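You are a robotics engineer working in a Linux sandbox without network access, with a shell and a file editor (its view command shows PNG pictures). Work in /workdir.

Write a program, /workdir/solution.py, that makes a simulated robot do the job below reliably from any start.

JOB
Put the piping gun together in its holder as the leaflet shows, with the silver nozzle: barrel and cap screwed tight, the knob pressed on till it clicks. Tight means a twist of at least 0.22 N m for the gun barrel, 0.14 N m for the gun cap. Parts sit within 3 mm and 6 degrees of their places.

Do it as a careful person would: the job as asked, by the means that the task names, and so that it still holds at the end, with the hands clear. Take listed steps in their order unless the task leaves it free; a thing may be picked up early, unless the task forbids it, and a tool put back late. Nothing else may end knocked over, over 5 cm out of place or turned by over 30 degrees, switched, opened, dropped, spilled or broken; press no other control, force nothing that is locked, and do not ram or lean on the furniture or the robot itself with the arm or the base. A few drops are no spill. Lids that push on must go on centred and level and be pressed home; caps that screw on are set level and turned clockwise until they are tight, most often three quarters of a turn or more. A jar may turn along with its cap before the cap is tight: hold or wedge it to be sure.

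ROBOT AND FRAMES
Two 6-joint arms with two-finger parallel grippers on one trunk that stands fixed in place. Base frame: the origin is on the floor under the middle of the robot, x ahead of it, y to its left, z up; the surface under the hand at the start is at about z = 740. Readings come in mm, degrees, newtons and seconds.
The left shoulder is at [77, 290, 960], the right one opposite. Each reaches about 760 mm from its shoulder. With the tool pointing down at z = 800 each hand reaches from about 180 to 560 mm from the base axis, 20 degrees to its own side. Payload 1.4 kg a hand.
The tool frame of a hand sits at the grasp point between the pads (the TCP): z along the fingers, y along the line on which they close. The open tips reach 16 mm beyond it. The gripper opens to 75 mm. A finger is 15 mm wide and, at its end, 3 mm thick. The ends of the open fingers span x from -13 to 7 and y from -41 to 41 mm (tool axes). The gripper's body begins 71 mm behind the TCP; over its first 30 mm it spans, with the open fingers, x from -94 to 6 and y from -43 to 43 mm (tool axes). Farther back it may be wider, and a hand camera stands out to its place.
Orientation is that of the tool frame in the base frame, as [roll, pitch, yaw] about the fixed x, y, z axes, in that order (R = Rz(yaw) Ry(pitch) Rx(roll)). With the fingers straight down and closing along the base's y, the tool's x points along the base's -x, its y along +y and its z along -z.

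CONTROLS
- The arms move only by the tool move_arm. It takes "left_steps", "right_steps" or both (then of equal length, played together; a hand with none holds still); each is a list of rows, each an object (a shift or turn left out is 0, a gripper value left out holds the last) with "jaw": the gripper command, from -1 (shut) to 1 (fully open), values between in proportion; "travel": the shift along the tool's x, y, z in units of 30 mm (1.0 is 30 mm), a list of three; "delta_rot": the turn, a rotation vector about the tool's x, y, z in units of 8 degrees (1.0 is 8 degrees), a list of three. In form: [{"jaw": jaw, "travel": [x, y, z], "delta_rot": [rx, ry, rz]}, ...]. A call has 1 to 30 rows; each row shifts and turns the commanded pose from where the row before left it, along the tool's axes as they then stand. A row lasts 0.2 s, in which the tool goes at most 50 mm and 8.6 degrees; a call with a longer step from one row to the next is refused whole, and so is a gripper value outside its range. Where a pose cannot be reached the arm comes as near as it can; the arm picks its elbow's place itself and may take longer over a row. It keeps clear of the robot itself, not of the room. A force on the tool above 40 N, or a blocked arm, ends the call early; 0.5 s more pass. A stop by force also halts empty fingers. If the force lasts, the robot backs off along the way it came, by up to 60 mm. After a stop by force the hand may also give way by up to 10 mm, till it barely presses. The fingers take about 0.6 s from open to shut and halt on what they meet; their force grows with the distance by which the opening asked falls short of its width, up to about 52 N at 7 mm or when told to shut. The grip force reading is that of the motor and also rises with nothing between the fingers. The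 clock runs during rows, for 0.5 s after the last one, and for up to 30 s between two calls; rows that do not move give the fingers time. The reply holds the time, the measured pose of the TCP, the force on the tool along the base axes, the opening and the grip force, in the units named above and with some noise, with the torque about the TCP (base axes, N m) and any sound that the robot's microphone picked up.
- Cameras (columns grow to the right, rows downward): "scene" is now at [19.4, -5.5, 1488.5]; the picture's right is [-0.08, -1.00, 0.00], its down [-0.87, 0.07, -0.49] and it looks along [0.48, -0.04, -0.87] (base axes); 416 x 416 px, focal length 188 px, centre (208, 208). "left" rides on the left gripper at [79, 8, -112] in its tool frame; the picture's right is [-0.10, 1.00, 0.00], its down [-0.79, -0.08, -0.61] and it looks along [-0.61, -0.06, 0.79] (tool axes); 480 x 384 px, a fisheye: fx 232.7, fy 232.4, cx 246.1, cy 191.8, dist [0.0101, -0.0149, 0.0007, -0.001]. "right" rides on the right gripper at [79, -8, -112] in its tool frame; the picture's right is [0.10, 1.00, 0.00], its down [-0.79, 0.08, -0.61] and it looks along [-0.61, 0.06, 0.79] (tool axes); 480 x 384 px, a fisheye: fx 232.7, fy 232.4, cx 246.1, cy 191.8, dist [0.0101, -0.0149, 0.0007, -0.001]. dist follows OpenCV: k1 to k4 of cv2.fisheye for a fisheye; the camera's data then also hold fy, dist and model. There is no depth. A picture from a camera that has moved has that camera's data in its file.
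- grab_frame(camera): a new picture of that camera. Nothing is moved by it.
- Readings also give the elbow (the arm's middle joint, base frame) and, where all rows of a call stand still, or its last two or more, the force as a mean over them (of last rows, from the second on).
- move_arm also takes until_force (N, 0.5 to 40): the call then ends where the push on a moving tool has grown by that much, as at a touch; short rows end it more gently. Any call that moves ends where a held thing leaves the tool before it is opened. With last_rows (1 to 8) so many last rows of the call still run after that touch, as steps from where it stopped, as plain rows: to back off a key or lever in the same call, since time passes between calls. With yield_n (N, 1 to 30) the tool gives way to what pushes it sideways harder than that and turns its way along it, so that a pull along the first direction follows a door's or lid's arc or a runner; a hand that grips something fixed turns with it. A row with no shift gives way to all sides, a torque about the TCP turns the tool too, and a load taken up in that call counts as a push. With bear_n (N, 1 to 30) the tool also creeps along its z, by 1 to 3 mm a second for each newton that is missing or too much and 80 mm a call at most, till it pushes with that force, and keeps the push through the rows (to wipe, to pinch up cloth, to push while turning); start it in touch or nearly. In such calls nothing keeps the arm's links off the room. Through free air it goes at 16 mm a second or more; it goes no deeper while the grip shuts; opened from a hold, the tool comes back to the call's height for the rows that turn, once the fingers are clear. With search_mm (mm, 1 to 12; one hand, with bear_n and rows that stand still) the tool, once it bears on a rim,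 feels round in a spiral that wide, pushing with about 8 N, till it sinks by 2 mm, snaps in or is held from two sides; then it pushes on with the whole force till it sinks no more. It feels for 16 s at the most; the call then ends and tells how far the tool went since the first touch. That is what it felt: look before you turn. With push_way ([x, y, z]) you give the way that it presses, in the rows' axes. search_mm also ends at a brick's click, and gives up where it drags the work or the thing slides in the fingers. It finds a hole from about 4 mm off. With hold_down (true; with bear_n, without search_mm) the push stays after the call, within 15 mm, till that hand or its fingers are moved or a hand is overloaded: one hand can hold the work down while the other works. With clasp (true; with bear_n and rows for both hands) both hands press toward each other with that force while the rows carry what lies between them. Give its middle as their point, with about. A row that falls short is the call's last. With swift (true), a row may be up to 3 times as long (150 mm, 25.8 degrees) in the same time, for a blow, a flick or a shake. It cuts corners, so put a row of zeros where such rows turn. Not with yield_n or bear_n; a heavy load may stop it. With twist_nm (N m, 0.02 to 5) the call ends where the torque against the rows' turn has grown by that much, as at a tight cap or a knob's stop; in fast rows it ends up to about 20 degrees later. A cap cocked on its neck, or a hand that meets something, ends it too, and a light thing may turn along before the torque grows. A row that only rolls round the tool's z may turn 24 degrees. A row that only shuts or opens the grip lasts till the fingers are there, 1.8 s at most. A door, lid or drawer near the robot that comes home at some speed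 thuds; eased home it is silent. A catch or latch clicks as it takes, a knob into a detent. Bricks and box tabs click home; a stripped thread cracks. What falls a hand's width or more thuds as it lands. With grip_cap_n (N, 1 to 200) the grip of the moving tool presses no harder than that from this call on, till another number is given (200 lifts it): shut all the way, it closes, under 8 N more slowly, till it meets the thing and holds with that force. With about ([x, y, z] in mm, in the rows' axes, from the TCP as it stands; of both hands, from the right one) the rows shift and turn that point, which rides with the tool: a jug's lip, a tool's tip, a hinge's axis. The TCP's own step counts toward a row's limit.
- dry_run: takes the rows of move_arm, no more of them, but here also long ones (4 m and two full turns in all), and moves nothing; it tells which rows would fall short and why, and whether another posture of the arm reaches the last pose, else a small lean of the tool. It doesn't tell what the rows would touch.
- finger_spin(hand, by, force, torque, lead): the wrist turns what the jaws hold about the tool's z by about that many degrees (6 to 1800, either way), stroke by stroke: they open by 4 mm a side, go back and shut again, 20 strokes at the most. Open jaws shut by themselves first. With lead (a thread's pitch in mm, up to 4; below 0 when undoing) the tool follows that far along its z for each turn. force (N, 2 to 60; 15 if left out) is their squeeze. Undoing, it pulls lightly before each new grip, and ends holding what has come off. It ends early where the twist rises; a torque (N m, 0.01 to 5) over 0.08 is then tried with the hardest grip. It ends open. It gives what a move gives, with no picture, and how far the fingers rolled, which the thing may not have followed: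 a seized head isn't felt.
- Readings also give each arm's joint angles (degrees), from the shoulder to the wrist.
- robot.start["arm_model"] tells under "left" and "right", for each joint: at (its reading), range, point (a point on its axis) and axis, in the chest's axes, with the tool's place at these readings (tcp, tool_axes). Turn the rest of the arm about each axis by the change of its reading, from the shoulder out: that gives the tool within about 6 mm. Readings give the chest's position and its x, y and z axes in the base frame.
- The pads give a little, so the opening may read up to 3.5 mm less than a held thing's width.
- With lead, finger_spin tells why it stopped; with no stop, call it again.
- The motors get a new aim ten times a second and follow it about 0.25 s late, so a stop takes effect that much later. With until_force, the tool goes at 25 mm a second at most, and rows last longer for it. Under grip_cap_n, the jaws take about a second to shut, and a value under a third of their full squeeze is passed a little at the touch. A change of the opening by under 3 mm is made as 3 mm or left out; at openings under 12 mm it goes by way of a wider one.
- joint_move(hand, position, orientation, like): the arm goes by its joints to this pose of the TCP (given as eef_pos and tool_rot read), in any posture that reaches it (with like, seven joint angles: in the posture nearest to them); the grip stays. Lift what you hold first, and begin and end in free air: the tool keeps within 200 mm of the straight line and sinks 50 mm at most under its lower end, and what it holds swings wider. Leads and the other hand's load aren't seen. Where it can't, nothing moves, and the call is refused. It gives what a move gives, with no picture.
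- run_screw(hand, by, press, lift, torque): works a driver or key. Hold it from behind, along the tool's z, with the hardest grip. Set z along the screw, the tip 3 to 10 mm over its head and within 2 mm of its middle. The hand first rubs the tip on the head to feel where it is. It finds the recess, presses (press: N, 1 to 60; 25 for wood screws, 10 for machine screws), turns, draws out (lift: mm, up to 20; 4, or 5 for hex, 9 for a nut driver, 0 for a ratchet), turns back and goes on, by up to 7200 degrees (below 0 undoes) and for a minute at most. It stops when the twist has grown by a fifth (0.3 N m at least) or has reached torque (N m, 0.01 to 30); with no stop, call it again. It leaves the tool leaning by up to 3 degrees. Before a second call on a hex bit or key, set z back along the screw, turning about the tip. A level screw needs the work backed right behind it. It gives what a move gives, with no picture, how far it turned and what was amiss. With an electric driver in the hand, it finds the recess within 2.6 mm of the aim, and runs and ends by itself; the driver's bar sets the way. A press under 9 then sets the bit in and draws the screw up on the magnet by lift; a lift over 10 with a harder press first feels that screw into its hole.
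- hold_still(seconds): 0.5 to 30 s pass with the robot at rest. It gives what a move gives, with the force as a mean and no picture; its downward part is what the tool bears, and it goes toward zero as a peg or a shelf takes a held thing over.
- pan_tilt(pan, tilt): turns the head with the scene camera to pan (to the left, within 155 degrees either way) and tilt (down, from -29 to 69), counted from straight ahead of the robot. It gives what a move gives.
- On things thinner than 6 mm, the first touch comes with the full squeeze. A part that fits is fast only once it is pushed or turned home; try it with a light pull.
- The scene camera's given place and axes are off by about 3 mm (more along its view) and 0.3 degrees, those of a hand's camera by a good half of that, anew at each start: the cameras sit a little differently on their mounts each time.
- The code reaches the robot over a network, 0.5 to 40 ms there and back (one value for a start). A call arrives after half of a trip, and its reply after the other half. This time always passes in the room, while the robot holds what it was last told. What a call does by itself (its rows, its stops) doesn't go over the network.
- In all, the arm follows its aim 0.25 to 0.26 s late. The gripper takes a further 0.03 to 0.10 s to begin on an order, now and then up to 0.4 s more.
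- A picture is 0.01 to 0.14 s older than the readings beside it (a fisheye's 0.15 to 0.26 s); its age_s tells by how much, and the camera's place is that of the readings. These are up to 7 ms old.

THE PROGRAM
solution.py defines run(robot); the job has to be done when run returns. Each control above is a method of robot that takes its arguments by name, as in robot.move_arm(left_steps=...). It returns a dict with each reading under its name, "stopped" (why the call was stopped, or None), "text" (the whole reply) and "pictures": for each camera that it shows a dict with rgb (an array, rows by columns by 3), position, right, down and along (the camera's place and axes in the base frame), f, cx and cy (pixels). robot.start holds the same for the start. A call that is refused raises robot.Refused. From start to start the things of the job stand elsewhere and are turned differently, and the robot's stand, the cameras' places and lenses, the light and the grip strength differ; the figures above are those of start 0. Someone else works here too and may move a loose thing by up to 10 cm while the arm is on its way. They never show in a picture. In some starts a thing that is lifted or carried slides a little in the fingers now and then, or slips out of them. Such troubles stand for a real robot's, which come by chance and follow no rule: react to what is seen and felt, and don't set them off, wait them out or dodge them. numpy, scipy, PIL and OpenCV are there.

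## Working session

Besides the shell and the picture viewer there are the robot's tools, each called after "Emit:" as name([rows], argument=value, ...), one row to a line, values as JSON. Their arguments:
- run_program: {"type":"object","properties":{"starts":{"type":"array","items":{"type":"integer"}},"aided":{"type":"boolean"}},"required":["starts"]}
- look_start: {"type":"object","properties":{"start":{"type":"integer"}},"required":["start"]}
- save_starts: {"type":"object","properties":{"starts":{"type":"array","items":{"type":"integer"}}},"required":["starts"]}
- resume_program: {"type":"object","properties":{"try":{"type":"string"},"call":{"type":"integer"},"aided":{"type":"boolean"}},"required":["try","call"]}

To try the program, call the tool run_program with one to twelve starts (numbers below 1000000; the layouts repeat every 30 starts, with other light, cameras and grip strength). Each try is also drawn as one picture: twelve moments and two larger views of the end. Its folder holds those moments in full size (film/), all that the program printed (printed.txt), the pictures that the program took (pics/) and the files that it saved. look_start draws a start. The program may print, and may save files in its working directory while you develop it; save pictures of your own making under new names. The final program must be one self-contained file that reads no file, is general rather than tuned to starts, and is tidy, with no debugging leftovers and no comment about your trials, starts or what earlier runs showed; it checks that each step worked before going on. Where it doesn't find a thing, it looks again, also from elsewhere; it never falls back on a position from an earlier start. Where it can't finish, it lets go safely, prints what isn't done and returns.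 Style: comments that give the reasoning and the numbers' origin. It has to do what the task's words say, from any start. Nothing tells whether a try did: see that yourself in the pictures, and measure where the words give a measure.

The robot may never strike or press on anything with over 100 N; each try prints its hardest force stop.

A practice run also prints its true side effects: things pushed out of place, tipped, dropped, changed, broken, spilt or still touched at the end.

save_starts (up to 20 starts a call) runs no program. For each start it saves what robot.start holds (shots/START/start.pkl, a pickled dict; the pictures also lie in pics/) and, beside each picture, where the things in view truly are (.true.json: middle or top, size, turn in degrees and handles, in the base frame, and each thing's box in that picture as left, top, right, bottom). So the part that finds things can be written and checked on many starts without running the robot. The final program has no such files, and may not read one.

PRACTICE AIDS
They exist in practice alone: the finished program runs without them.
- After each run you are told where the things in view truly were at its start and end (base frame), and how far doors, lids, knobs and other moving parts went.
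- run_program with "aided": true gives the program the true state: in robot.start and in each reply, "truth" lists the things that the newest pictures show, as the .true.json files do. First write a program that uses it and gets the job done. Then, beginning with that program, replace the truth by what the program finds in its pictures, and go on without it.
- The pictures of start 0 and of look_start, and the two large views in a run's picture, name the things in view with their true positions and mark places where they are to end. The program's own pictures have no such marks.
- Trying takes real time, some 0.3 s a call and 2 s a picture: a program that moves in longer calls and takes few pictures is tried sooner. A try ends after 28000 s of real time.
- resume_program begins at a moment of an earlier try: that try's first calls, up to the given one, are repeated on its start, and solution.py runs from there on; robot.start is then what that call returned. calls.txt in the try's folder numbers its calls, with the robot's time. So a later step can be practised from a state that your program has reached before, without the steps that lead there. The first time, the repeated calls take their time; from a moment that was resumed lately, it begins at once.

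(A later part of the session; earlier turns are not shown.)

```bash
cd /workdir && sed -n 900,1330p solution.py
```

```text
    """Ways to let go of an upturned part so that it falls on to its side, and not back."""
    ways = turn(2, np.arange(0, 360, 30)) @ turn(1, TOPPLES[name]) @ turn(2, 30) if name in TOPPLES else ()
    return [poised(name, way) for way in ways]


def propped_poses(name, heights, steepest=180):
    """Ways in which a fallen part may lean against something, some 15 degrees apart."""
    return [poised(name, turn(2, a) @ turn(1, tilt), z) for tilt in range(0, steepest + 1, 15)
            for a in np.linspace(0, 360, 1 + int(24 * np.sin(np.radians(tilt))), endpoint=False)
            for z in heights]


@cache
def skin(name):
    """Points all over a thing's surface."""
    grid = np.moveaxis(np.mgrid[-42:43:1.5, -69:70:1.5, -.8:137:1.5], 0, -1)
    solid = SHAPES[name].inside(grid)
    return grid[solid & ~ndimage.binary_erosion(solid)]


def tinted(name, pose):
    """The points of a thing that show its colour: a standing nozzle's cone mirrors the table."""
    points = skin(name)
    return carry(pose, points[points[:, 2] > 24] if name == "nozzle" and pose[2, 2] > .7 else points)


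class Colours:
    """A picture's colours as ratios to the table's, which takes out the light's and the lens's cast."""

    def __init__(self, picture, ground):
        """ground: cells of the map that are bare table for the most part."""
        self.picture = picture
        self.zoom = 2 if picture.dist is None else .35           # makes a pixel about 2 mm
        self.cell_pixels = self.pixels(np.dstack([map_cells(), np.full(MAP_SIZE, TABLE)]))
        usable, rgb = (cv2.resize(image, None, fx=self.zoom, fy=self.zoom,
                                  interpolation=cv2.INTER_LINEAR if self.zoom > 1 else cv2.INTER_AREA)
                       for image in (picture.usable, picture.rgb))
        self.seen = usable > 0
        sample = self.cell_pixels[ground & Picture.lookup(self.seen, self.cell_pixels)]
        if not len(sample):
            raise Trouble("the table is not in sight")
        glare = ramp(rgb.min(-1), 225, 245)                      # overexposed, so its hue is lost
        rgb = (rgb + 4) / np.median(Picture.lookup(rgb + 4, sample), 0)
        logs, wide = np.log(rgb), np.log(cv2.GaussianBlur(rgb, (0, 0), 3))
        light, red, blue = logs.mean(-1), logs[..., 0] - logs[..., 1], logs[..., 2] - logs[..., 1]
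        # Against the blue-grey table, whose own ratios scatter by 0.02 and stay the same in shadow,
        # pink has red 0.5 and blue 0.1, green red -0.4, wood and gold blue -0.4 or less, and white,
        # steel and the holder red - blue 0.1 to 0.15. A black hole takes the hue of its rim.
        plain = ramp(red, .25, .15) * ramp(red, -.12, -.02) * ramp(blue, -.25, -.15)
        plain_rim = ramp(norm(wide - wide.mean(-1, keepdims=True)), .25, .15)
        grey = np.maximum(plain * ramp(red - blue, .03, .11), glare)
        self.maps = {
            "table": ramp(np.hypot(red, blue), .085, .04) * ramp(light, -.7, -.45) * ramp(light, .35, .2),
            "pink": ramp(red, .12, .36) * ramp(blue, -.06, .02),
            "green": ramp(red, -.05, -.22),
            "white": grey * ramp(light, -.55, -.25),
            "dark": np.maximum(plain * ramp(light, -.3, -.5), plain_rim * ramp(light, -1, -1.2)),
            "grey": plain_rim * np.maximum(grey, ramp(light, -.5, -.8))}

    def pixels(self, points):
        return (self.picture.pixels(points) + .5) * self.zoom - .5

    def on_level(self, uv, z):
        return self.picture.on_level((uv + .5) / self.zoom - .5, z)

    def outline(self, name, pose, margin):
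        mask = np.zeros(self.seen.shape, np.uint8)
        for centre, half, is_round in SHAPES[name].blocks:
            uv = self.pixels(carry(pose, hull_points((centre, np.add(half, margin), is_round))))
            cv2.fillConvexPoly(mask, cv2.convexHull(np.round(uv).astype(np.int32)), 1)
        return mask > 0

    def table_top(self):
        """Of the map's cells: those within the table's edges, and those of them that are covered."""
        bare = (Picture.lookup(self.maps["table"], self.cell_pixels) > .5).astype(np.uint8)
        bare = cv2.morphologyEx(bare, cv2.MORPH_OPEN, np.ones((3, 3), np.uint8))
        _, labels, stats, _ = cv2.connectedComponentsWithStats(bare)
        if len(stats) < 2:
            raise Trouble("the table is not in sight")
        cells = cv2.findNonZero((labels == 1 + stats[1:, cv2.CC_STAT_AREA].argmax()).astype(np.uint8))
        # What hides a corner of the table lies outside the hull, but within the rectangle.
        shapes = cv2.convexHull(cells), np.int32(cv2.boxPoints(cv2.minAreaRect(cells)))
        hull, box = (ndimage.binary_erosion(cv2.fillConvexPoly(0 * bare, corners, 1), iterations=2)
                     for corners in shapes)
        return hull, box & (bare == 0)

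    def keep_to(self, cells):
        """Leaves out all that lies off these cells of the map."""
        v, u = np.indices(self.seen.shape)
        self.seen &= on_map(cells, self.on_level(np.dstack([u, v]), TABLE))

    def table_around(self, name, pose):
        """The share of bare table in a band round a thing's outline."""
        band = self.outline(name, pose, 16) & ~self.outline(name, pose, 6) & self.seen
        return self.maps["table"][band].sum() / (band.sum() + 1)

    def tint(self, name):
        return (self.maps[TINT[name]] * self.seen).astype(np.float32)

    def match(self, name, pose, tint, reach=12):
        """Slides a thing's outline over its colour: the best overlap (Dice's, 0 to 1) and its pose."""
        points = tinted(name, pose)
        uv, middle = self.pixels(points), points.mean(0)
        corner = np.floor(uv.min(0)).astype(int) - 5
        size = np.ceil(uv.max(0)).astype(int) + 6 - corner
        if size.max() > 250:
            return 0., pose
        shape = np.zeros(size[::-1], np.float32)
        shape[tuple(np.round(uv - corner).astype(int).T[::-1])] = 1
        shape = cv2.morphologyEx(shape, cv2.MORPH_CLOSE, np.ones((2, 2)))
        around = cv2.dilate(shape, np.ones((9, 9)))
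        shape = cv2.GaussianBlur(shape, (0, 0), 1)
        colour, seen = (cv2.warpAffine(image, np.c_[np.eye(2), reach - corner], tuple(size + 2 * reach))
                        for image in (tint, self.seen.astype(np.float32)))
        # What is out of sight counts as half a miss.
        both, theirs, ours = (cv2.matchTemplate(a, b, cv2.TM_CCORR) for a, b in (
            (colour, shape), (colour * colour, around), (.5 + .5 * seen, shape * shape)))
        overlap = 2 * both / (theirs + ours)
        moved = np.array(np.unravel_index(overlap.argmax(), overlap.shape))[::-1] - reach
        return float(overlap.max()), shift(
            self.on_level(self.pixels(middle) + moved, middle[2]) - middle) @ pose

    def patches(self, name, step):
        """For each patch of a thing's colour: (overlap, pose) of each way in which it might rest there."""
        tint = self.tint(name)
        centre, (radius, _, _), _ = max(SHAPES[name].blocks, key=lambda block: block[1][0])
        # Less the glow of its surroundings, or a small patch would be lost beside a large one.
        glow = cv2.GaussianBlur(tint, (0, 0), radius / 5) - .6 * cv2.GaussianBlur(tint, (0, 0), radius / 2)
        v, u = np.nonzero((glow == cv2.dilate(glow, np.ones((13, 13)))) & (glow > .07))
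        ways = [(way, carry(way, centre)) for way in resting_poses(name, step)]
        for k in np.argsort(-glow[v, u])[:24]:
            pixel = np.array([u[k], v[k]])
            yield [self.match(name, shift(self.on_level(pixel, bulk[2]) - bulk) @ way, tint)
                   for way, bulk in ways]

    def likeness(self, name, overlap, pose):
        """From above the collar and the nozzle are dark inside, and the cap, as pink and wide, is not."""
        if not as_laid_out(name, pose):
            return .7 * overlap
        if name == "cap":
            return overlap * (1 - .5 * self.picture.hollow(pose, 12, 21, 17))
        mouth = {"collar": (9, 23, 23), "nozzle": (3, 16, 33)}.get(name)
        return overlap * (.5 + .5 * self.picture.hollow(pose, *mouth)) if mouth else overlap

    def candidates(self, name):
        """(Likeness, pose) of a thing at each patch of its colour, the best first."""
        found = [best((self.likeness(name, *way), way[1]) for way in ways)
                 for ways in self.patches(name, 15 if name in ("holder", "barrel", "plunger") else 45)]
        return ranked(item for item in found if item[0] > .3)

    def assign(self, names, holder):
        """name: its candidates, less those that another thing explains better."""
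        def nearness(pose):          # the gun's parts lie round the holder; the mill's begin 490 from it
            return np.interp(norm((pose - holder)[:2, 3]), (350, 480, 500), (1, .75, 0))

        left = {name: ranked((score * nearness(pose), pose) for score, pose in self.candidates(name)
                             if nearness(pose)) for name in names}
        done = {}
        while any(left.values()):
            name = max(left, key=lambda n: left[n][0][0] if left[n] else 0)
            done[name] = left.pop(name)
            taken = self.outline(name, done[name][0][1], 2)
            left = {n: [c for c in found if Picture.lookup(
                taken, self.pixels(tinted(n, c[1]))).mean() < .5] for n, found in left.items()}
        return done


# ---------------------------------------------------------------- free space

# Balls (x, y, z, radius) in the tool's frame. A finger's y counts outward from its pad.
FINGER_BALLS = np.array([(6, 1.5, 15, 1.5), (-1, 1.5, 15, 1.5), (3, 2, 6, 4), (-7, 2, 5, 4),
                         (1, 3, -6, 6), (-14, 3, -6, 6), (-1, 5, -22, 8), (-23, 5, -22, 9),
                         (-5, 11, -48, 13), (-26, 11, -46, 13), (-46, 11, -56, 13),
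                         (-78, 10, -68, 14)], float)
BODY_BALLS = np.array([(x, y, -87, 18) for x in (-78, -55, -33, -10) for y in (-27, 0, 27)]
                      + [(-84, y, -72, 17) for y in (-28, 0, 28)]
                      + [(-44, 0, z, 47) for z in (-125, -165, -205)]
                      + [(20, 0, -130, 22), (52, 0, -128, 20)], float)
CAMERA_RADIUS = 24
# The forearm, and the motor that juts out from the wrist, by the link whose frame they are in.
ARM_BALLS = {2: np.array([(x, 0, 60, 45) for x in (105, 175, 245)]), 3: np.array([(68, 0, -74, 50)])}
# The robot's own body: the head's mast, and the slab on which the arms stand.
MAST, SLAB = (shift(0, 0, 1120), (40, 40, 380), True), (shift(0, 0, 825), (175, 425, 25), False)
UPPER_ARM_RADIUS = 44
# The hand as dry_run keeps it off the upper arm and the slab's core: as though wide open, 4 mm to spare.
CORE = SLAB[0], (150, 425, 25), False
GUARD = np.array([(x, s * y, z, r) for s in (-1, 1) for x, y, z, r in (
    (0, 38, 8, 24), (-15, 30, -33, 45), (-3, 47, -53, 33), (-83, 51, -60, 33), (-47, 36, -55, 45),
    (-44, 0, -98, 63), (-44, 0, -165, 55), (88, 0, -121, 30))], float)


def finger_balls(width):
    return np.vstack([(FINGER_BALLS + [0, width / 2, 0, 0]) * [1, s, 1, 1] for s in (-1, 1)])


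def distance_from(points, pose, half, is_round):
    """From a box or an upright cylinder; below 0 inside it."""
    P = np.abs(carry(inverse(pose), points))
    if is_round:
        P[..., 0], P[..., 1] = np.hypot(P[..., 0], P[..., 1]), 0
    return norm(np.maximum(P - half, 0)) + np.minimum((P - half).max(-1), 0)


class Bench:
    """Where things are: the known ones by name and pose, all else as two maps of covered ground."""

    def __init__(self):
        self.places = {}
        self.open_cells = None       # cells of the map on which a part may lie
        self.tall = None             # cells that something tall covers
        self.foreign = np.zeros(MAP_SIZE, bool)      # cells next to the mill's small parts
        self.clutter = []            # (distance to the nearest covered cell, height)
        self.rng = np.random.default_rng(0)

    def map_table(self, top, covered):
        # Only the leaflets and the mill's body are over 130 mm across both ways.
        tall = cv2.morphologyEx(covered.astype(np.uint8), cv2.MORPH_OPEN, np.ones((33, 33)))
        self.tall = ndimage.binary_dilation(tall, iterations=4) & covered
        self.open_cells = top & ~self.tall

    def map_clutter(self, low):
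        # The nozzle block and the mill's small parts are some 40 mm high, the leaflets 270.
        self.clutter = [(ndimage.distance_transform_edt(~cells) * MAP_CELL, TABLE + height)
                        for cells, height in ((low, 42), (self.tall, 270)) if cells.any()]

    def fence_off(self):
        """What lies far out to begin with is the mill's, whose crank could pass for a fallen nozzle."""
        far = norm(map_cells() - self.places["holder"][:2, 3]) > 410
        for aside, _ in self.clutter:
            self.foreign |= far & (aside < 40)

    def free_spots(self, name, wanted):
        """Three bare places of the table, well apart and as near as may be to the wanted one."""
        spots = map_cells()[ndimage.binary_erosion(self.open_cells, iterations=18)]
        room = self.gaps(np.c_[spots, np.full(len(spots), TABLE + 10)], name) - length_of(name) / 2
        merit = np.minimum(room, 80) - norm(spots - wanted) / 5
        found = []
        for _ in range(3):
            found.append(spots[merit.argmax()])
            merit[norm(spots - found[-1]) < 70] = -np.inf
        return found

    def distances(self, points):
        """name: the distance of each point from that thing."""
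        found = {"table": points[..., 2] - TABLE}
        for k, (aside, top) in enumerate(self.clutter):
            found[k] = np.hypot(on_map(aside, points), np.maximum(points[..., 2] - top, 0))
        blocks = [(name, pose @ shift(centre), half, is_round) for name, pose in self.places.items()
                  for centre, half, is_round in SHAPES[name].blocks]
        for name, *block in blocks + [("robot", *MAST), ("robot", *SLAB)]:
            found[name] = np.minimum(found.get(name, np.inf), distance_from(points, *block))
        return found

    def gaps(self, points, name):
        """The distance of each point from all that stands on the table but the named part."""
        return np.min([d for n, d in self.distances(points).items() if n not in (name, "table")], 0)

    def view_gap(self, eyes, target, name):
        """By how much the lines of sight to a point clear all but the named part."""
        return self.gaps(np.linspace(eyes, target, 24)[:-4], name).min(0)

    def room(self, arm, q, width, near=(), load=None):
        """The arm's clearance in each posture. Fingers and load may touch the things in near."""
        frames = arm.model.links(q)
        close = [finger_balls(width)]
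        if load is not None:
            name, held = load
            for centre, (r, _, h), _ in SHAPES[name].blocks:
                for z in np.linspace(-h, h, int(h / 10) + 2):
                    ring = np.c_[hexagon(r * np.sqrt(3)), np.full(6, z)] + centre
                    close.append(np.c_[carry(held, ring), np.full(6, 2)])
        close = np.vstack(close)
        balls = np.vstack([close, BODY_BALLS, [*carry(arm.model.mount, -10 * Z), CAMERA_RADIUS]])
        groups = {-1: balls, **ARM_BALLS}
        points = np.concatenate([carry(frames[k], group[:, :3]) for k, group in groups.items()], -2)
        radii = np.vstack(list(groups.values()))[:, 3]
        gaps = [(distance - radii)[..., len(close) if name in near else 0:]
                for name, distance in self.distances(points).items()]
        # The robot keeps clear of itself by its own readings, which want only a quarter of the margin.
        frames = links(arm.side, q)
        own = carry(inverse(frames[1]) @ frames[-1], GUARD[:, :3])
        own[..., 2] -= np.clip(own[..., 2], 0, UPPER_ARM)
        own = np.minimum(norm(own) - UPPER_ARM_RADIUS,
                         distance_from(carry(frames[-1], GUARD[:, :3]), *CORE))
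        return np.min([gap.min(-1) for gap in gaps + [4 * (own - GUARD[:, 3])]], 0)

    def costs(self, arm, tools, rise, width, near=(), load=None, least=2):
        """How awkward it is to work at each of these poses, coming down by rise; inf if impossible."""
        q = np.array([arm.model.angles(shift(0, 0, z) @ tools)
                      for z in np.linspace(0, rise, int(np.ceil(rise / 30)) + 1)])
        reach, cost = joint_room(q).min(0), np.full(len(tools), np.inf)
        ok = reach > 3
        if ok.any():
            q = q[:, ok]
            room = self.room(arm, q, width, near, load).min(0)
            cost[ok] = np.where(room < least, np.inf,
                                2 * ramp(reach[ok], 18, 3) ** 2 + 4 * ramp(room, least + 22, least) ** 2
                                + (q[0, :, 5] / 90) ** 2 + ((q[0, :, 4] - 90) / 45) ** 2
                                + ramp(q[0, :, 0], 30, 70)       # reaching across the robot's middle
                                + sum(2 * ramp(norm(q[0] - bad), 30, 10) for bad in arm.mishaps))
        return cost

    def route(self, arm, goal, width):
        """Postures that lead to the goal with room to spare: the shortest way over a random roadmap."""
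        load = (arm.holds, arm.held) if arm.holds else None
        ends = np.array([arm.q, goal])
        tools, ends_room = arm.model.tool(ends), self.room(arm, ends, width, load=load)
        # Stops on the way: above or behind either end, drawn in from it toward the shoulder, and
        # between the two with the arm raised.
        rng = self.rng
        rise = rng.uniform(10, 150, (40, 1, 1))
        inward = (SHOULDER * [1, arm.side, 1] - tools[:, :3, 3]) * (1, 1, 0)
        drawn = shift(rng.uniform(0, .5, (20, 1, 1)) * inward + rng.uniform(0, 90, (20, 1, 1)) * Z) @ tools
        lifted = (shift(rise * Z) @ tools @ shift(-rise * Z * rng.uniform(0, 2, (40, 1, 1)) ** 2)
                  @ turn(1, -rise[..., 0] * rng.uniform(0, .15, (40, 1))))
        between = ends[0] + rng.uniform(-.1, 1.1, (120, 1)) * (goal - ends[0]) + rng.uniform(
            0, 1, (120, 1)) * rng.normal((0, -20, -5, 0, 0, 0), (10, 10, 14, 18, 12, 12), (120, 6))
        near_ends = arm.model.angles(np.vstack([shift(rise[:8] * Z) @ tools, lifted, drawn]))
        stops = np.vstack([near_ends.reshape(-1, 6), between])
        stops = stops[joint_room(stops) > 2]

        for margin, slope, tries in ((25, .25, 250), (12, .1, 500), (4, 0, 2500)):
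            def is_free(q):
                # Near an end that has less room than the margin, as much as it has will do.
                away = norm(arm.model.tool(q)[:, None, :3, 3] - tools[:, :3, 3])
                need = np.minimum((ends_room - 1 + slope * away).min(-1), margin)
                return self.room(arm, q, width, load=load) >= need

            nodes = np.vstack([ends, stops[is_free(stops)]])
            length = norm((nodes[:, None] - nodes) * (1, 1, 1, .8, .6, .5)) + 12    # 12 for a halt
            tested = set()
            for _ in range(tries):
                total, before = csgraph.dijkstra(length, indices=1, return_predecessors=True)
                if total[0] > 1e4:
                    break
                path = [0]
                while path[-1] != 1:
                    path.append(before[path[-1]])
                for a, b in zip(path, path[1:]):
                    count = int(np.abs(nodes[a] - nodes[b]).max() / 1.5) + 2
                    if (a, b) not in tested and not is_free(np.linspace(nodes[a], nodes[b], count)).all():
                        length[a, b] = length[b, a] = 1e5
                        break
                    tested.add((a, b))
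                else:
                    return nodes[path[1:]]
        raise Trouble("no free way for the arm")


# ---------------------------------------------------------------- the parts

@dataclass
class Part:
    """Heights are those of its lower end over the table, from the sizes of what lies below it."""
    width: float         # between the pads
    holds: tuple         # z on the part at which it may be pinched, the best first
    clear: float         # height at which it clears the gun so far
    entry: float         # height at which its close fit begins
    rest: float          # height at which it is let go
    seat: float          # height when it is home
    slack: float = 3.5   # by how much it may stop short of rest and still count as in
    proof: float = .33   # share of its edges that shows it to be there; less for white on white
    lifts: tuple = ()    # further holds, good only for laying it down in another way
    twist: float = 0     # N m to tighten it to: over twice what is asked, for the reading is rough


# In the leaflet's order. The nozzle is let go with the fingers over the collar and its tip at the hole.
PARTS = {
    "collar": Part(49, (21,), 58, 58, 48.7, 48.7, lifts=(10,)),
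    "nozzle": Part(39, (32,), 72, 56, 52.5, 21.5, slack=9, proof=.25, lifts=(19,)),
    "barrel": Part(40, (62, 76, 45), 72, 72, 64, 55, proof=.24, lifts=(20,), twist=.5),
    "plunger": Part(12, (116,), 145, 145, 57.5, 57.5, proof=.22, lifts=(85, 55, 35)),
    "cap": Part(52, (12.5,), 193, 178, 142, 133, lifts=(7,), twist=.36),
    "sleeve": Part(23, (13,), 193, 193, 151, 151),
    "knob": Part(34, (15,), 193, 193, 184, 183.5),
}
# Parts that are open at one end: a radius inside that mouth, one on its rim, and whether it faces up.
MOUTHS = {"collar": (18, 24.5, True), "cap": (17, 23.5, False), "knob": (2, 9, False)}
SQUEEZE = 35                                     # N, for carrying
CONE_SQUEEZE = 6                                 # N; more wedges the nozzle's cone out of the pads
NUDGE = 70                                       # mm of a push that begins 15 mm behind the part
THREAD_LEAD = 3                                  # mm a turn, on both threads
PARKED = np.array([-50., 0, 100, 70, 90, 0])     # out to the side, clear of the head's view
# Leans of the fingers against a part's axis. At 20 degrees the arm reaches farther than with the
# fingers straight down, and the hand's camera still sees the holder; a lying part needs more.
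PITCHES = (20, 30, 10, 0, -15, -30, -45, -55, -65, 40, 50, 60, 70, 80, 90)


@dataclass
class Grip:
    arm: Arm
    tool: np.ndarray
    hold: float          # z on the part
    width: float         # to which the fingers open for it


def is_parked(arm):
    return np.abs(arm.q - PARKED).max() <= 3


def pinch(hold, pitch):
    """The tool's pose in a part's frame."""
    return shift(0, 0, hold) @ turn(1, -pitch) @ DOWN @ shift(-PINCH)


def width_at(name, hold):
    """Between the pads. A nozzle that stands on its flange can only be taken by its cone."""
    return 25 if name == "nozzle" and hold < 30 else PARTS[name].width


def can_shut(name, hold, pitch):
    """Whether the fingers shut there without meeting a wider piece, such as the plunger's head."""
    width = width_at(name, hold)
    balls = finger_balls(width)
    points = carry(pinch(hold, pitch), balls[:, :3])
    return all((distance_from(points, shift(centre), half, True) > balls[:, 3] + 4).all()
               for centre, half, _ in SHAPES[name].blocks if 2 * half[0] > width + 10)


def spins(name):
    """Turns about its axis that leave a part looking the same."""
    return turn(2, np.arange(0, 360, 60 if name == "collar" else 10))


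def opening(name, gap=11):
    return min(75, PARTS[name].width + 2 * gap)


def world_doubt(pose, about, *deviations):
    """A covariance given in the base's axes about a point, in the thing's own frame."""
    A = adjoint(inverse(pose) @ shift(about))
```

```bash
cd /workdir && sed -n 1330,1740p solution.py
```

```text
    A = adjoint(inverse(pose) @ shift(about))
    return A @ spread(*deviations) @ A.T


def grid(reach, step, first=X, second=Y):
    d = np.arange(-reach, reach + step / 2, step)
    return shift((d[:, None, None] * first + d[:, None] * second).reshape(-1, 3))


# ---------------------------------------------------------------- looking about

class Scout:
    """Moves the arms about the bench and keeps its picture of the bench up to date."""

    def __init__(self, robot):
        self.robot = robot
        self.arms = [Arm(robot, name) for name in SIDE]
        self.bench = Bench()
        self.places = self.bench.places
        self.done = []               # the parts that are home and fast
        self.eyes = []               # the places from which the hands have looked
        self.head_view = None        # the head's last picture
        self.unexplained = None      # cells of the map that it shows covered, but by no known part
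        self.rng = np.random.default_rng(0)

    def missing(self):
        return [name for name in PARTS if name not in self.done]

    def gun(self):
        return {name: self.places[name] for name in ("holder", *self.done)}

    def home(self, z):
        return self.places["holder"] @ shift(0, 0, z)

    def off_axis(self, pose):
        return norm((pose - self.places["holder"])[:2, 3])

    def is_near_gun(self, name):
        """Whether the part was last seen or let go over the holder."""
        return name in self.places and self.off_axis(self.places[name]) < 40

    # ---- moving

    def travel(self, arm, tool, width=None):
        """Takes an arm round all obstacles to a pose; the other one makes way first."""
        for other in self.arms:
            if other is not arm:
                self.park(other)
        self.move(arm, arm.model.angles(tool), width)

    def move(self, arm, goal, width=None):
        if joint_room(goal) < 0:
            raise Trouble("the pose is out of the arm's reach")
        arm.anchor()
        widest = max(arm.width, width or 0)
        tight = self.bench.room(arm, goal[None], widest)[0] < 10     # there a finger may graze something
        arm.glide(self.bench.route(arm, goal, widest), 15 if tight else 45, width)

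    def park(self, arm):
        if not is_parked(arm):
            self.move(arm, PARKED)

    # ---- the head's camera

    def overview(self, pan=0, tilt=56):
        self.robot.pan_tilt(pan=pan, tilt=tilt)
        return Colours(Picture(self.robot.grab_frame(camera="scene")["pictures"]["scene"]),
                       norm((map_cells() - (420, 0)) / (220, 330)) < 1)      # in front of the robot

    def first_survey(self):
        for arm in self.arms:                # nothing is known yet, but the way out is level and high
            arm.anchor()
            arm.glide([PARKED])
        for pan, tilt in ((0, 56), (15, 48), (-15, 64)):
            view = self.overview(pan, tilt)
            self.bench.map_table(*view.table_top())
            view.keep_to(self.bench.open_cells)
            found = view.candidates("holder")
            if found and found[0][0] > .6:
                break
        else:
            raise Trouble("the holder is not in sight")
        holder = view.picture.fit("holder", found[0][1], spread(3, 3, .1, .01, .01, 6), {},
                                  reaches=(1.5,) * 3).pose
        self.places["holder"] = holder = shift(*holder[:2, 3], TABLE) @ turn(2, heading(holder[:3, 0]))
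        for arm in self.arms:
            arm.model.allow_for(holder, spread(4, 4, 1, .2, .2, 1))
        self.sort_out(view)
        self.bench.fence_off()

    def survey(self):
        for arm in self.arms:
            self.park(arm)
        return self.sort_out(self.overview())

    def leave_out_gun(self, view):
        view.keep_to(self.bench.open_cells & ~self.bench.foreign)
        for name, pose in self.gun().items():
            view.seen &= ~view.outline(name, pose, 3)

    def sort_out(self, view):
        """Notes where the loose parts and all other things are; gives each part's likely poses."""
        self.leave_out_gun(view)
        found = view.assign(self.missing(), self.places["holder"])
        self.places.update({name: options[0][1] for name, options in found.items()})
        self.head_view, self.unexplained = view, view.table_top()[1] & self.bench.open_cells
        self.note_clutter(self.places)
        return found

    def note_clutter(self, names):
        """What the head saw on the table is clutter, unless a part at its present pose explains it."""
        for name in names:
            outline = self.head_view.outline(name, self.places[name], 9)
            self.unexplained &= ~Picture.lookup(outline, self.head_view.cell_pixels)
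        self.bench.map_clutter(ndimage.binary_opening(self.unexplained, iterations=2))

    # ---- the hands' cameras

    def viewpoints(self, arm, target, spot, count, tilt=0, pitches=(-5, 45)):
        """Tool poses with the target near a spot (mean, scatter) of the tool's frame."""
        azimuth = heading(target - SHOULDER * [1, arm.side, 1])
        yaw, pitch, roll = self.rng.uniform((-80, pitches[0], -tilt), (80, pitches[1], tilt), (count, 3)).T
        return (shift(target) @ turn(2, azimuth + yaw) @ turn(0, roll) @ turn(1, -pitch) @ DOWN
                @ shift(-np.add(spot[0], self.rng.uniform(-1, 1, (count, 3)) * spot[1])))

    def look_at(self, target, distance, name, pitches=(-25, 45), facing=Z):
        """Takes the nearer hand to where nothing but the named part blocks its view of a point.

        Gives that arm, or None if neither gets there, not even a little farther off.
        """
        options = []
        for arm in self.arms:
            tools = self.viewpoints(arm, target, ((15, 0, distance), (5, 5, 15)), 120, pitches=pitches)
            eyes = carry(tools, arm.model.mount[:3, 3])
            cost = (self.bench.costs(arm, tools, 0, 75, least=20)
                    + 4 * ramp(self.bench.view_gap(eyes, target, name), 35, 0)
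                    + angle_between(eyes - target, facing) * norm(facing) / 30
                    + sum(3 * ramp(norm(eyes - eye), 110, 40) for eye in self.eyes[-2:])    # a new side
                    + norm(target - SHOULDER * [1, arm.side, 1]) / 100)
            options.append((-cost.min(), arm, tools[cost.argmin()]))
        merit, arm, tool = best(options)
        if merit == -np.inf:
            return self.look_at(target, distance + 50, name, pitches, facing) if distance < 120 else None
        self.travel(arm, tool, 75)
        self.eyes.append(carry(tool, arm.model.mount[:3, 3]))
        return arm

    def check_on_holder(self, arm, picture, search=False):
        """Corrects the arm's calibration, and with it the picture's pose, by the holder in it."""
        holder, start = self.places["holder"], None
        others = {**self.places, arm.holds: arm.load} if arm.holds else self.places
        if search:
            a = np.arange(-13, 13.1)
            sweep = (turn(0, a)[:, None] @ turn(1, a)).reshape(-1, 4, 4)
            start = best(picture.best_of("holder", picture.pose @ turn(2, roll) @ sweep
                                         @ inverse(picture.pose) @ holder, others)
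                         for roll in (-6, -3, 0, 3, 6))[1]
        A = adjoint(inverse(holder) @ picture.pose)
        fit = picture.fit("holder", holder, 4 * A @ arm.model.camera_doubt(arm.q) @ A.T, others, start,
                          (6, 4, 3, 2, 2, 1.5) if search else (4, 3, 2, 1.5))
        if fit.score < .38:
            return False
        A = adjoint(inverse(fit.pose) @ picture.pose)
        arm.model.learn(arm.q, holder @ inverse(fit.pose) @ picture.pose, A.T @ fit.information @ A)
        picture.pose = arm.model.camera(arm.q)[0]
        return True

    def calibrate(self, arm):
        """Looks at the holder from six sides, each the one that the arm is least sure of."""
        target, good = carry(self.places["holder"], 35 * Z), 0
        for _ in range(14):
            spot = ((5, 0, 150), (10, 10, 20)) if good == 0 else ((15, 0, 135), (30, 55, 45))
            tools = self.viewpoints(arm, target, spot, 80, tilt=20 * (good > 0))
            cost = self.bench.costs(arm, tools, 0, 75, least=45 if good < 2 else 25)
            postures = arm.model.angles(tools)
            for k in np.flatnonzero(cost < np.inf) if good else ():
                cost[k] = .3 * cost[k] - np.log(np.linalg.det(arm.model.camera_doubt(postures[k])))
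            if cost.min() == np.inf:
                continue
            self.travel(arm, tools[cost.argmin()], 75)
            good += self.check_on_holder(arm, arm.look(), search=True)
            if good == 6:
                return
        raise Trouble(f"the {arm.name} hand's camera does not make out the holder")

    def fit_at_rest(self, picture, name, guess, reach, turns=(0,), propped=False):
        """Fits a resting part, which may be off the guess by reach and by these turns."""
        middle = shift(middle_of(name, guess))
        gleams = name == "nozzle" and guess[2, 2] < .7       # a fallen nozzle shows its cone, a mirror
        picture = picture.matt if gleams else picture
        start = best(picture.best_of(name, grid(reach, 2) @ middle @ turn(2, a) @ inverse(middle) @ guess,
                                     self.gun()) for a in turns)[1]
        height, tilt = (8, 8) if propped else (1.5, .6)
        doubt = world_doubt(start, middle_of(name, start), 5, 5, height, tilt, tilt, 8)
        fit = picture.fit(name, start, doubt, self.gun(), reaches=(6, 5, 4) * propped + (4, 3, 2, 2, 1.5))
        fit.score += .07 * gleams                            # its far flank looks just like the table
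        return fit

    def judge(self, view, name, guess, propped=False):
        """(Merit, fit, overlap with its colour) for one way in which a part might rest."""
        picture = view.picture
        turns = (-5, 0, 5) if is_lying(guess) else range(0, 60, 6) if name == "collar" else (0,)
        fit = self.fit_at_rest(picture, name, guess, 8, turns, propped)
        overlap = view.match(name, fit.pose, view.tint(name), reach=1)[0]
        merit = fit.score + .5 * overlap - .12 * propped         # a freer fit always gains a little
        if name == "nozzle" and as_laid_out(name, fit.pose):     # looks like one that lies mouth-on,
            merit += .1                                          # and is by far the likelier
        if name in MOUTHS:                                       # the outline hardly tells the ends apart
            inner, outer, mouth_up = MOUTHS[name]
            facing = top_toward(name, fit.pose, picture.pose[:3, 3])
            hollow = picture.hollow(fit.pose, inner, outer, length_of(name) * (facing > 0))
            merit -= .4 * ramp(abs(facing), .2, .4) * abs(hollow - ((facing > 0) == mouth_up))
        return merit, fit, overlap

    def is_neighbour(self, view, name, fit, overlap):
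        """Whether another loose part that was seen at that place fits its colour or its edges better."""
        pixels = view.pixels(tinted(name, fit.pose))
        rivals = [(other, pose) for other, pose in self.places.items()
                  if other != name and other in self.missing()
                  and Picture.lookup(view.outline(other, pose, 6), pixels).mean() > .5]
        return any(view.match(other, pose, view.tint(other))[0] > overlap
                   or self.fit_at_rest(view.picture, other, pose, 10).score > fit.score
                   for other, pose in rivals)

    def recognise(self, picture, name):
        """The pose of a loose part near its supposed place, if edges, colour and surroundings agree."""
        view, target = Colours(picture, self.bench.open_cells), middle_of(name, self.places[name])
        self.leave_out_gun(view)
        by_colour = [pose for _, pose in ranked(way for ways in view.patches(name, 10) for way in ways)
                     if norm(middle_of(name, pose) - target) < 80]
        pixel = picture.pixels(middle_of(name, by_colour[0]) if by_colour else target)

        def at_pixel(way):
            middle = middle_of(name, way)
            return shift(picture.on_level(pixel, middle[2]) - middle) @ way

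        by_edges = ranked(picture.best_of(name, grid(24, 2) @ at_pixel(way), self.gun())
                          for way in resting_poses(name, 15))
        guesses = ([pose for pose in by_colour if is_lying(pose)][:4] + [pose for _, pose in by_edges[:3]]
                   + [pose for pose in by_colour if not is_lying(pose)][:4])
        options = [self.judge(view, name, guess) for guess in guesses]
        if name in MOUTHS:
            options.append(self.judge(view, name, best(options)[1].pose @ end_for_end(name)))
        if by_colour and best(options)[1].score < .42:       # it may lie on the nozzle block, 20 high
            tint = view.tint(name)
            propped = ranked(view.match(name, at_pixel(way), tint) for way in propped_poses(name, (0, 20)))
            options += [self.judge(view, name, guess, propped=True)
                        for guess in [pose for _, pose in propped[:12]] + [self.places[name]]]
        _, fit, overlap = next((option for option in ranked(options)
                                if not self.is_neighbour(view, name, *option[1:])), (0, None, 0))
        if overlap < .4 or fit.score < .3 or view.table_around(name, fit.pose) < .3:
            return None
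        if name != "barrel":
            return fit.pose
        (merit, pose), (other, _) = ranked(
            (end.score + picture.last_line(end.pose, self.places) / 2, end.pose)
            for end in (fit, self.fit_at_rest(picture, name, fit.pose @ end_for_end(name), 2)))
        return pose if merit - other > .06 else None

    def recognise_on_gun(self, picture, name):
        """The pose of a part that has dropped on to the gun and stays there askew, or None."""
        view, part = Colours(picture, self.bench.open_cells), PARTS[name]
        steepest = 45 if length_of(name) > 50 else 180       # a long part that leans far falls off
        spots = shift(*self.places["holder"][:2, 3], 0) @ grid(26, 2)
        by_edges = ranked(picture.best_of(name, spots @ way @ turn(2, spin), self.gun())
                          for way in propped_poses(name, np.arange(part.rest, part.clear + 4, 6), steepest)
                          for spin in (range(0, 60, 15) if name == "collar" else (0,)))
        merit, fit, overlap = best(self.judge(view, name, guess, propped=True)
                                   for guess in [pose for _, pose in by_edges[:12]] + [self.places[name]])
        # So free a fit gets a merit of up to 0.65 on the bare gun, where that has the part's colour.
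        return fit.pose if merit > .65 and overlap > .4 else None

    def inspect(self, name):
        """Measures from close by where a loose part is and which way up; tells whether it is there.

        If it does not rest as the parts are laid out, two views have to agree. Of a short part that
        lies, the second has to show an end: the nozzle's mouth, else the one toward the robot.
        """
        facing, seen = Z, False
        recognise = self.recognise_on_gun if self.is_near_gun(name) else self.recognise
        for look in range(5):
            guess = self.places[name]
            target = middle_of(name, guess)
            arm = self.look_at(target, 85 + .6 * length_of(name), name, facing=facing)
            pose = arm and recognise(arm.look(), name)
            if pose is None:
                if look and not seen:
                    break
                continue
            self.places[name], axis = pose, pose[:3, 2]
            agree = norm(middle_of(name, pose) - target) < 8 and angle_between(axis, guess[:3, 2]) < 15
            telling = name not in MOUTHS or abs(top_toward(name, pose, self.eyes[-1])) > .4
            if as_laid_out(name, pose) or seen and agree and telling:
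                self.note_clutter([name])
                return True
            seen = True
            if is_lying(pose) and name in ("nozzle", *MOUTHS):
                facing = Z + axis * (1 if name == "nozzle" else -1.5 * np.sign(axis[0]))
        return False

    def search(self, name):
        """Likely poses of a part: by the head's camera, where it last was, and by the hands' cameras."""
        last, on_gun = self.places.get(name), self.home(PARTS[name].clear)
        if self.is_near_gun(name):
            last = None
            yield on_gun
        for _, pose in self.survey().get(name, [])[:2]:
            yield pose
        if last is not None:
            yield shift(0, 0, min(0, TABLE + 20 - last[2, 3])) @ last
        for offset in ((90, 0), (60, -190), (60, 190), (-130, -190), (-130, 190), (-130, 0)):
            arm = self.look_at(self.home(0)[:3, 3] + (*offset, 0), 190, name, pitches=(-10, 20))
            if not arm:
                continue
            view = Colours(arm.look(), self.bench.open_cells)
            self.leave_out_gun(view)
            for _, pose in view.assign(self.missing(), self.places["holder"]).get(name, [])[:1]:
                yield pose
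        yield on_gun

    def find(self, name):
        for pose in self.search(name):
            self.places[name] = pose
            if self.inspect(name):
                return
        raise Trouble(f"the {name} is nowhere to be seen")

    def measure_load(self, arm, picture):
        """Updates the held part's pose in the hand.

        Its weight, or a push from below, slides it up or down but hardly swings it about the pads.
        The camera cannot well tell a swing from a shift, so the fit is told as much.
        """
        name, tool = arm.holds, picture.pose @ inverse(arm.model.lens())
        if not arm.spans(arm.span):
            raise Trouble(f"the {name} has slipped out")
        A, up = adjoint(inverse(arm.taken) @ shift(PINCH)), unit(tool[2, :3] * (1, 0, 1))
        slide = A @ np.r_[3 * up, 0, 0, 0]
        doubt = A @ spread(2.5, 1.5, 2.5, 1, 1.5, 1) @ A.T + np.outer(slide, slide)
        slid = picture.best_of(name, tool @ shift(np.outer(np.arange(-9, 9.1, 1.5), up)) @ arm.taken, {})[1]
        fits = [picture.fit(name, tool @ arm.taken, doubt, {}, start) for start in (tool @ arm.held, slid)]
        fit = max(fits, key=lambda fit: fit.score)
        if fit.score > .3:
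            arm.held = inverse(tool) @ fit.pose

    def measure_on_gun(self, arm, name):
        """Looks for a part on the gun's axis; notes its pose and tells whether it is there."""
        picture, part = arm.look(), PARTS[name]
        self.check_on_holder(arm, picture)
        heights = np.arange(part.seat - 3, (part.rest if part.twist else part.seat) + 10)
        start = picture.best_of(name, self.home(0) @ shift(np.outer(heights, Z)), self.places)[1]
        fit = picture.fit(name, start, world_doubt(start, middle_of(name, start), .7, .7, 1.5, 1.5, 1.5, 3),
                          self.places, reaches=(3, 2, 2, 1.5))
        there = fit.score > part.proof and (name != "nozzle" or picture.steel_in(self.places["collar"]))
        if there:
            self.places[name] = fit.pose
        return there

    def sits(self, name, highest):
        """Whether the part, as last measured, stands on the gun's axis no higher than that."""
        pose = self.places[name]
        return (self.off_axis(pose) < 2.5 and angle_between(pose[:3, 2], Z) < 4
                and pose[2, 3] - TABLE < highest)

    def confirm(self, name, highest, arm=None):
        """Whether pictures, three at the most, show it sitting so.

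        One will do where an arm has just felt it go in. Else it takes two, for from one side a part
        that stands on the rim may look the same.
        """
        wanted = 1 if arm else 2
        for _ in range(3):
            top = carry(self.home(PARTS[name].seat + length_of(name)), -10 * Z)
            arm = arm or self.look_at(top, 80, name, pitches=(-15, 10) if name == "nozzle" else (0, 30))
            if arm and self.measure_on_gun(arm, name) and self.sits(name, highest):
                wanted -= 1
            if not wanted:
                return True
            arm = None
        return False


# ---------------------------------------------------------------- the job

class Job(Scout):

    # ---- choosing grips

    def grips(self, name, pose, pitches, holds, least):
        """(Cost, grip) of the best way to pinch a resting part, for each arm, lean and hold."""
        spun = pose
        if is_lying(pose) and name != "collar":
            spun = pose @ turn(2, heading(pose[2, :2]))      # so that one of the spins closes level
        for arm, pitch, (rank, hold) in product(self.arms, pitches, enumerate(holds)):
            if not can_shut(name, hold, pitch):
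                continue
            tools = spun @ spins(name) @ pinch(hold, pitch)
            tools = tools[(tools[:, 2, 2] < -.45) & (np.abs(tools[:, 2, 1]) < .55)]
            if not len(tools):
                continue
            eyes = carry(tools, arm.model.mount[:3, 3]) + 18 * Z
            blind, options = ramp(self.bench.view_gap(eyes, middle_of(name, pose), name), 12, 0), []
            for gap, penalty in ((11, 0), (5, 2.5)):         # the narrow opening is for a tight spot
                # Where the tips would touch the table, they take the part a little higher.
                width = opening(name, gap)
                tips = [(x, y, 16) for x in (-2, 7) for y in (-width / 2 - 3, width / 2 + 3)]
                lift = np.maximum(0, TABLE + 2 - carry(tools, tips)[..., 2].min(1))
                raised = shift(np.outer(lift, Z)) @ tools
                cost = self.bench.costs(arm, raised, 45, width, (name, "table"), least=least)
                cost += np.where(lift < 5, 3 * np.abs(tools[:, 2, 1]) + lift / 3 + 4 * blind, np.inf)
                grip = Grip(arm, raised[cost.argmin()], hold, width)
```

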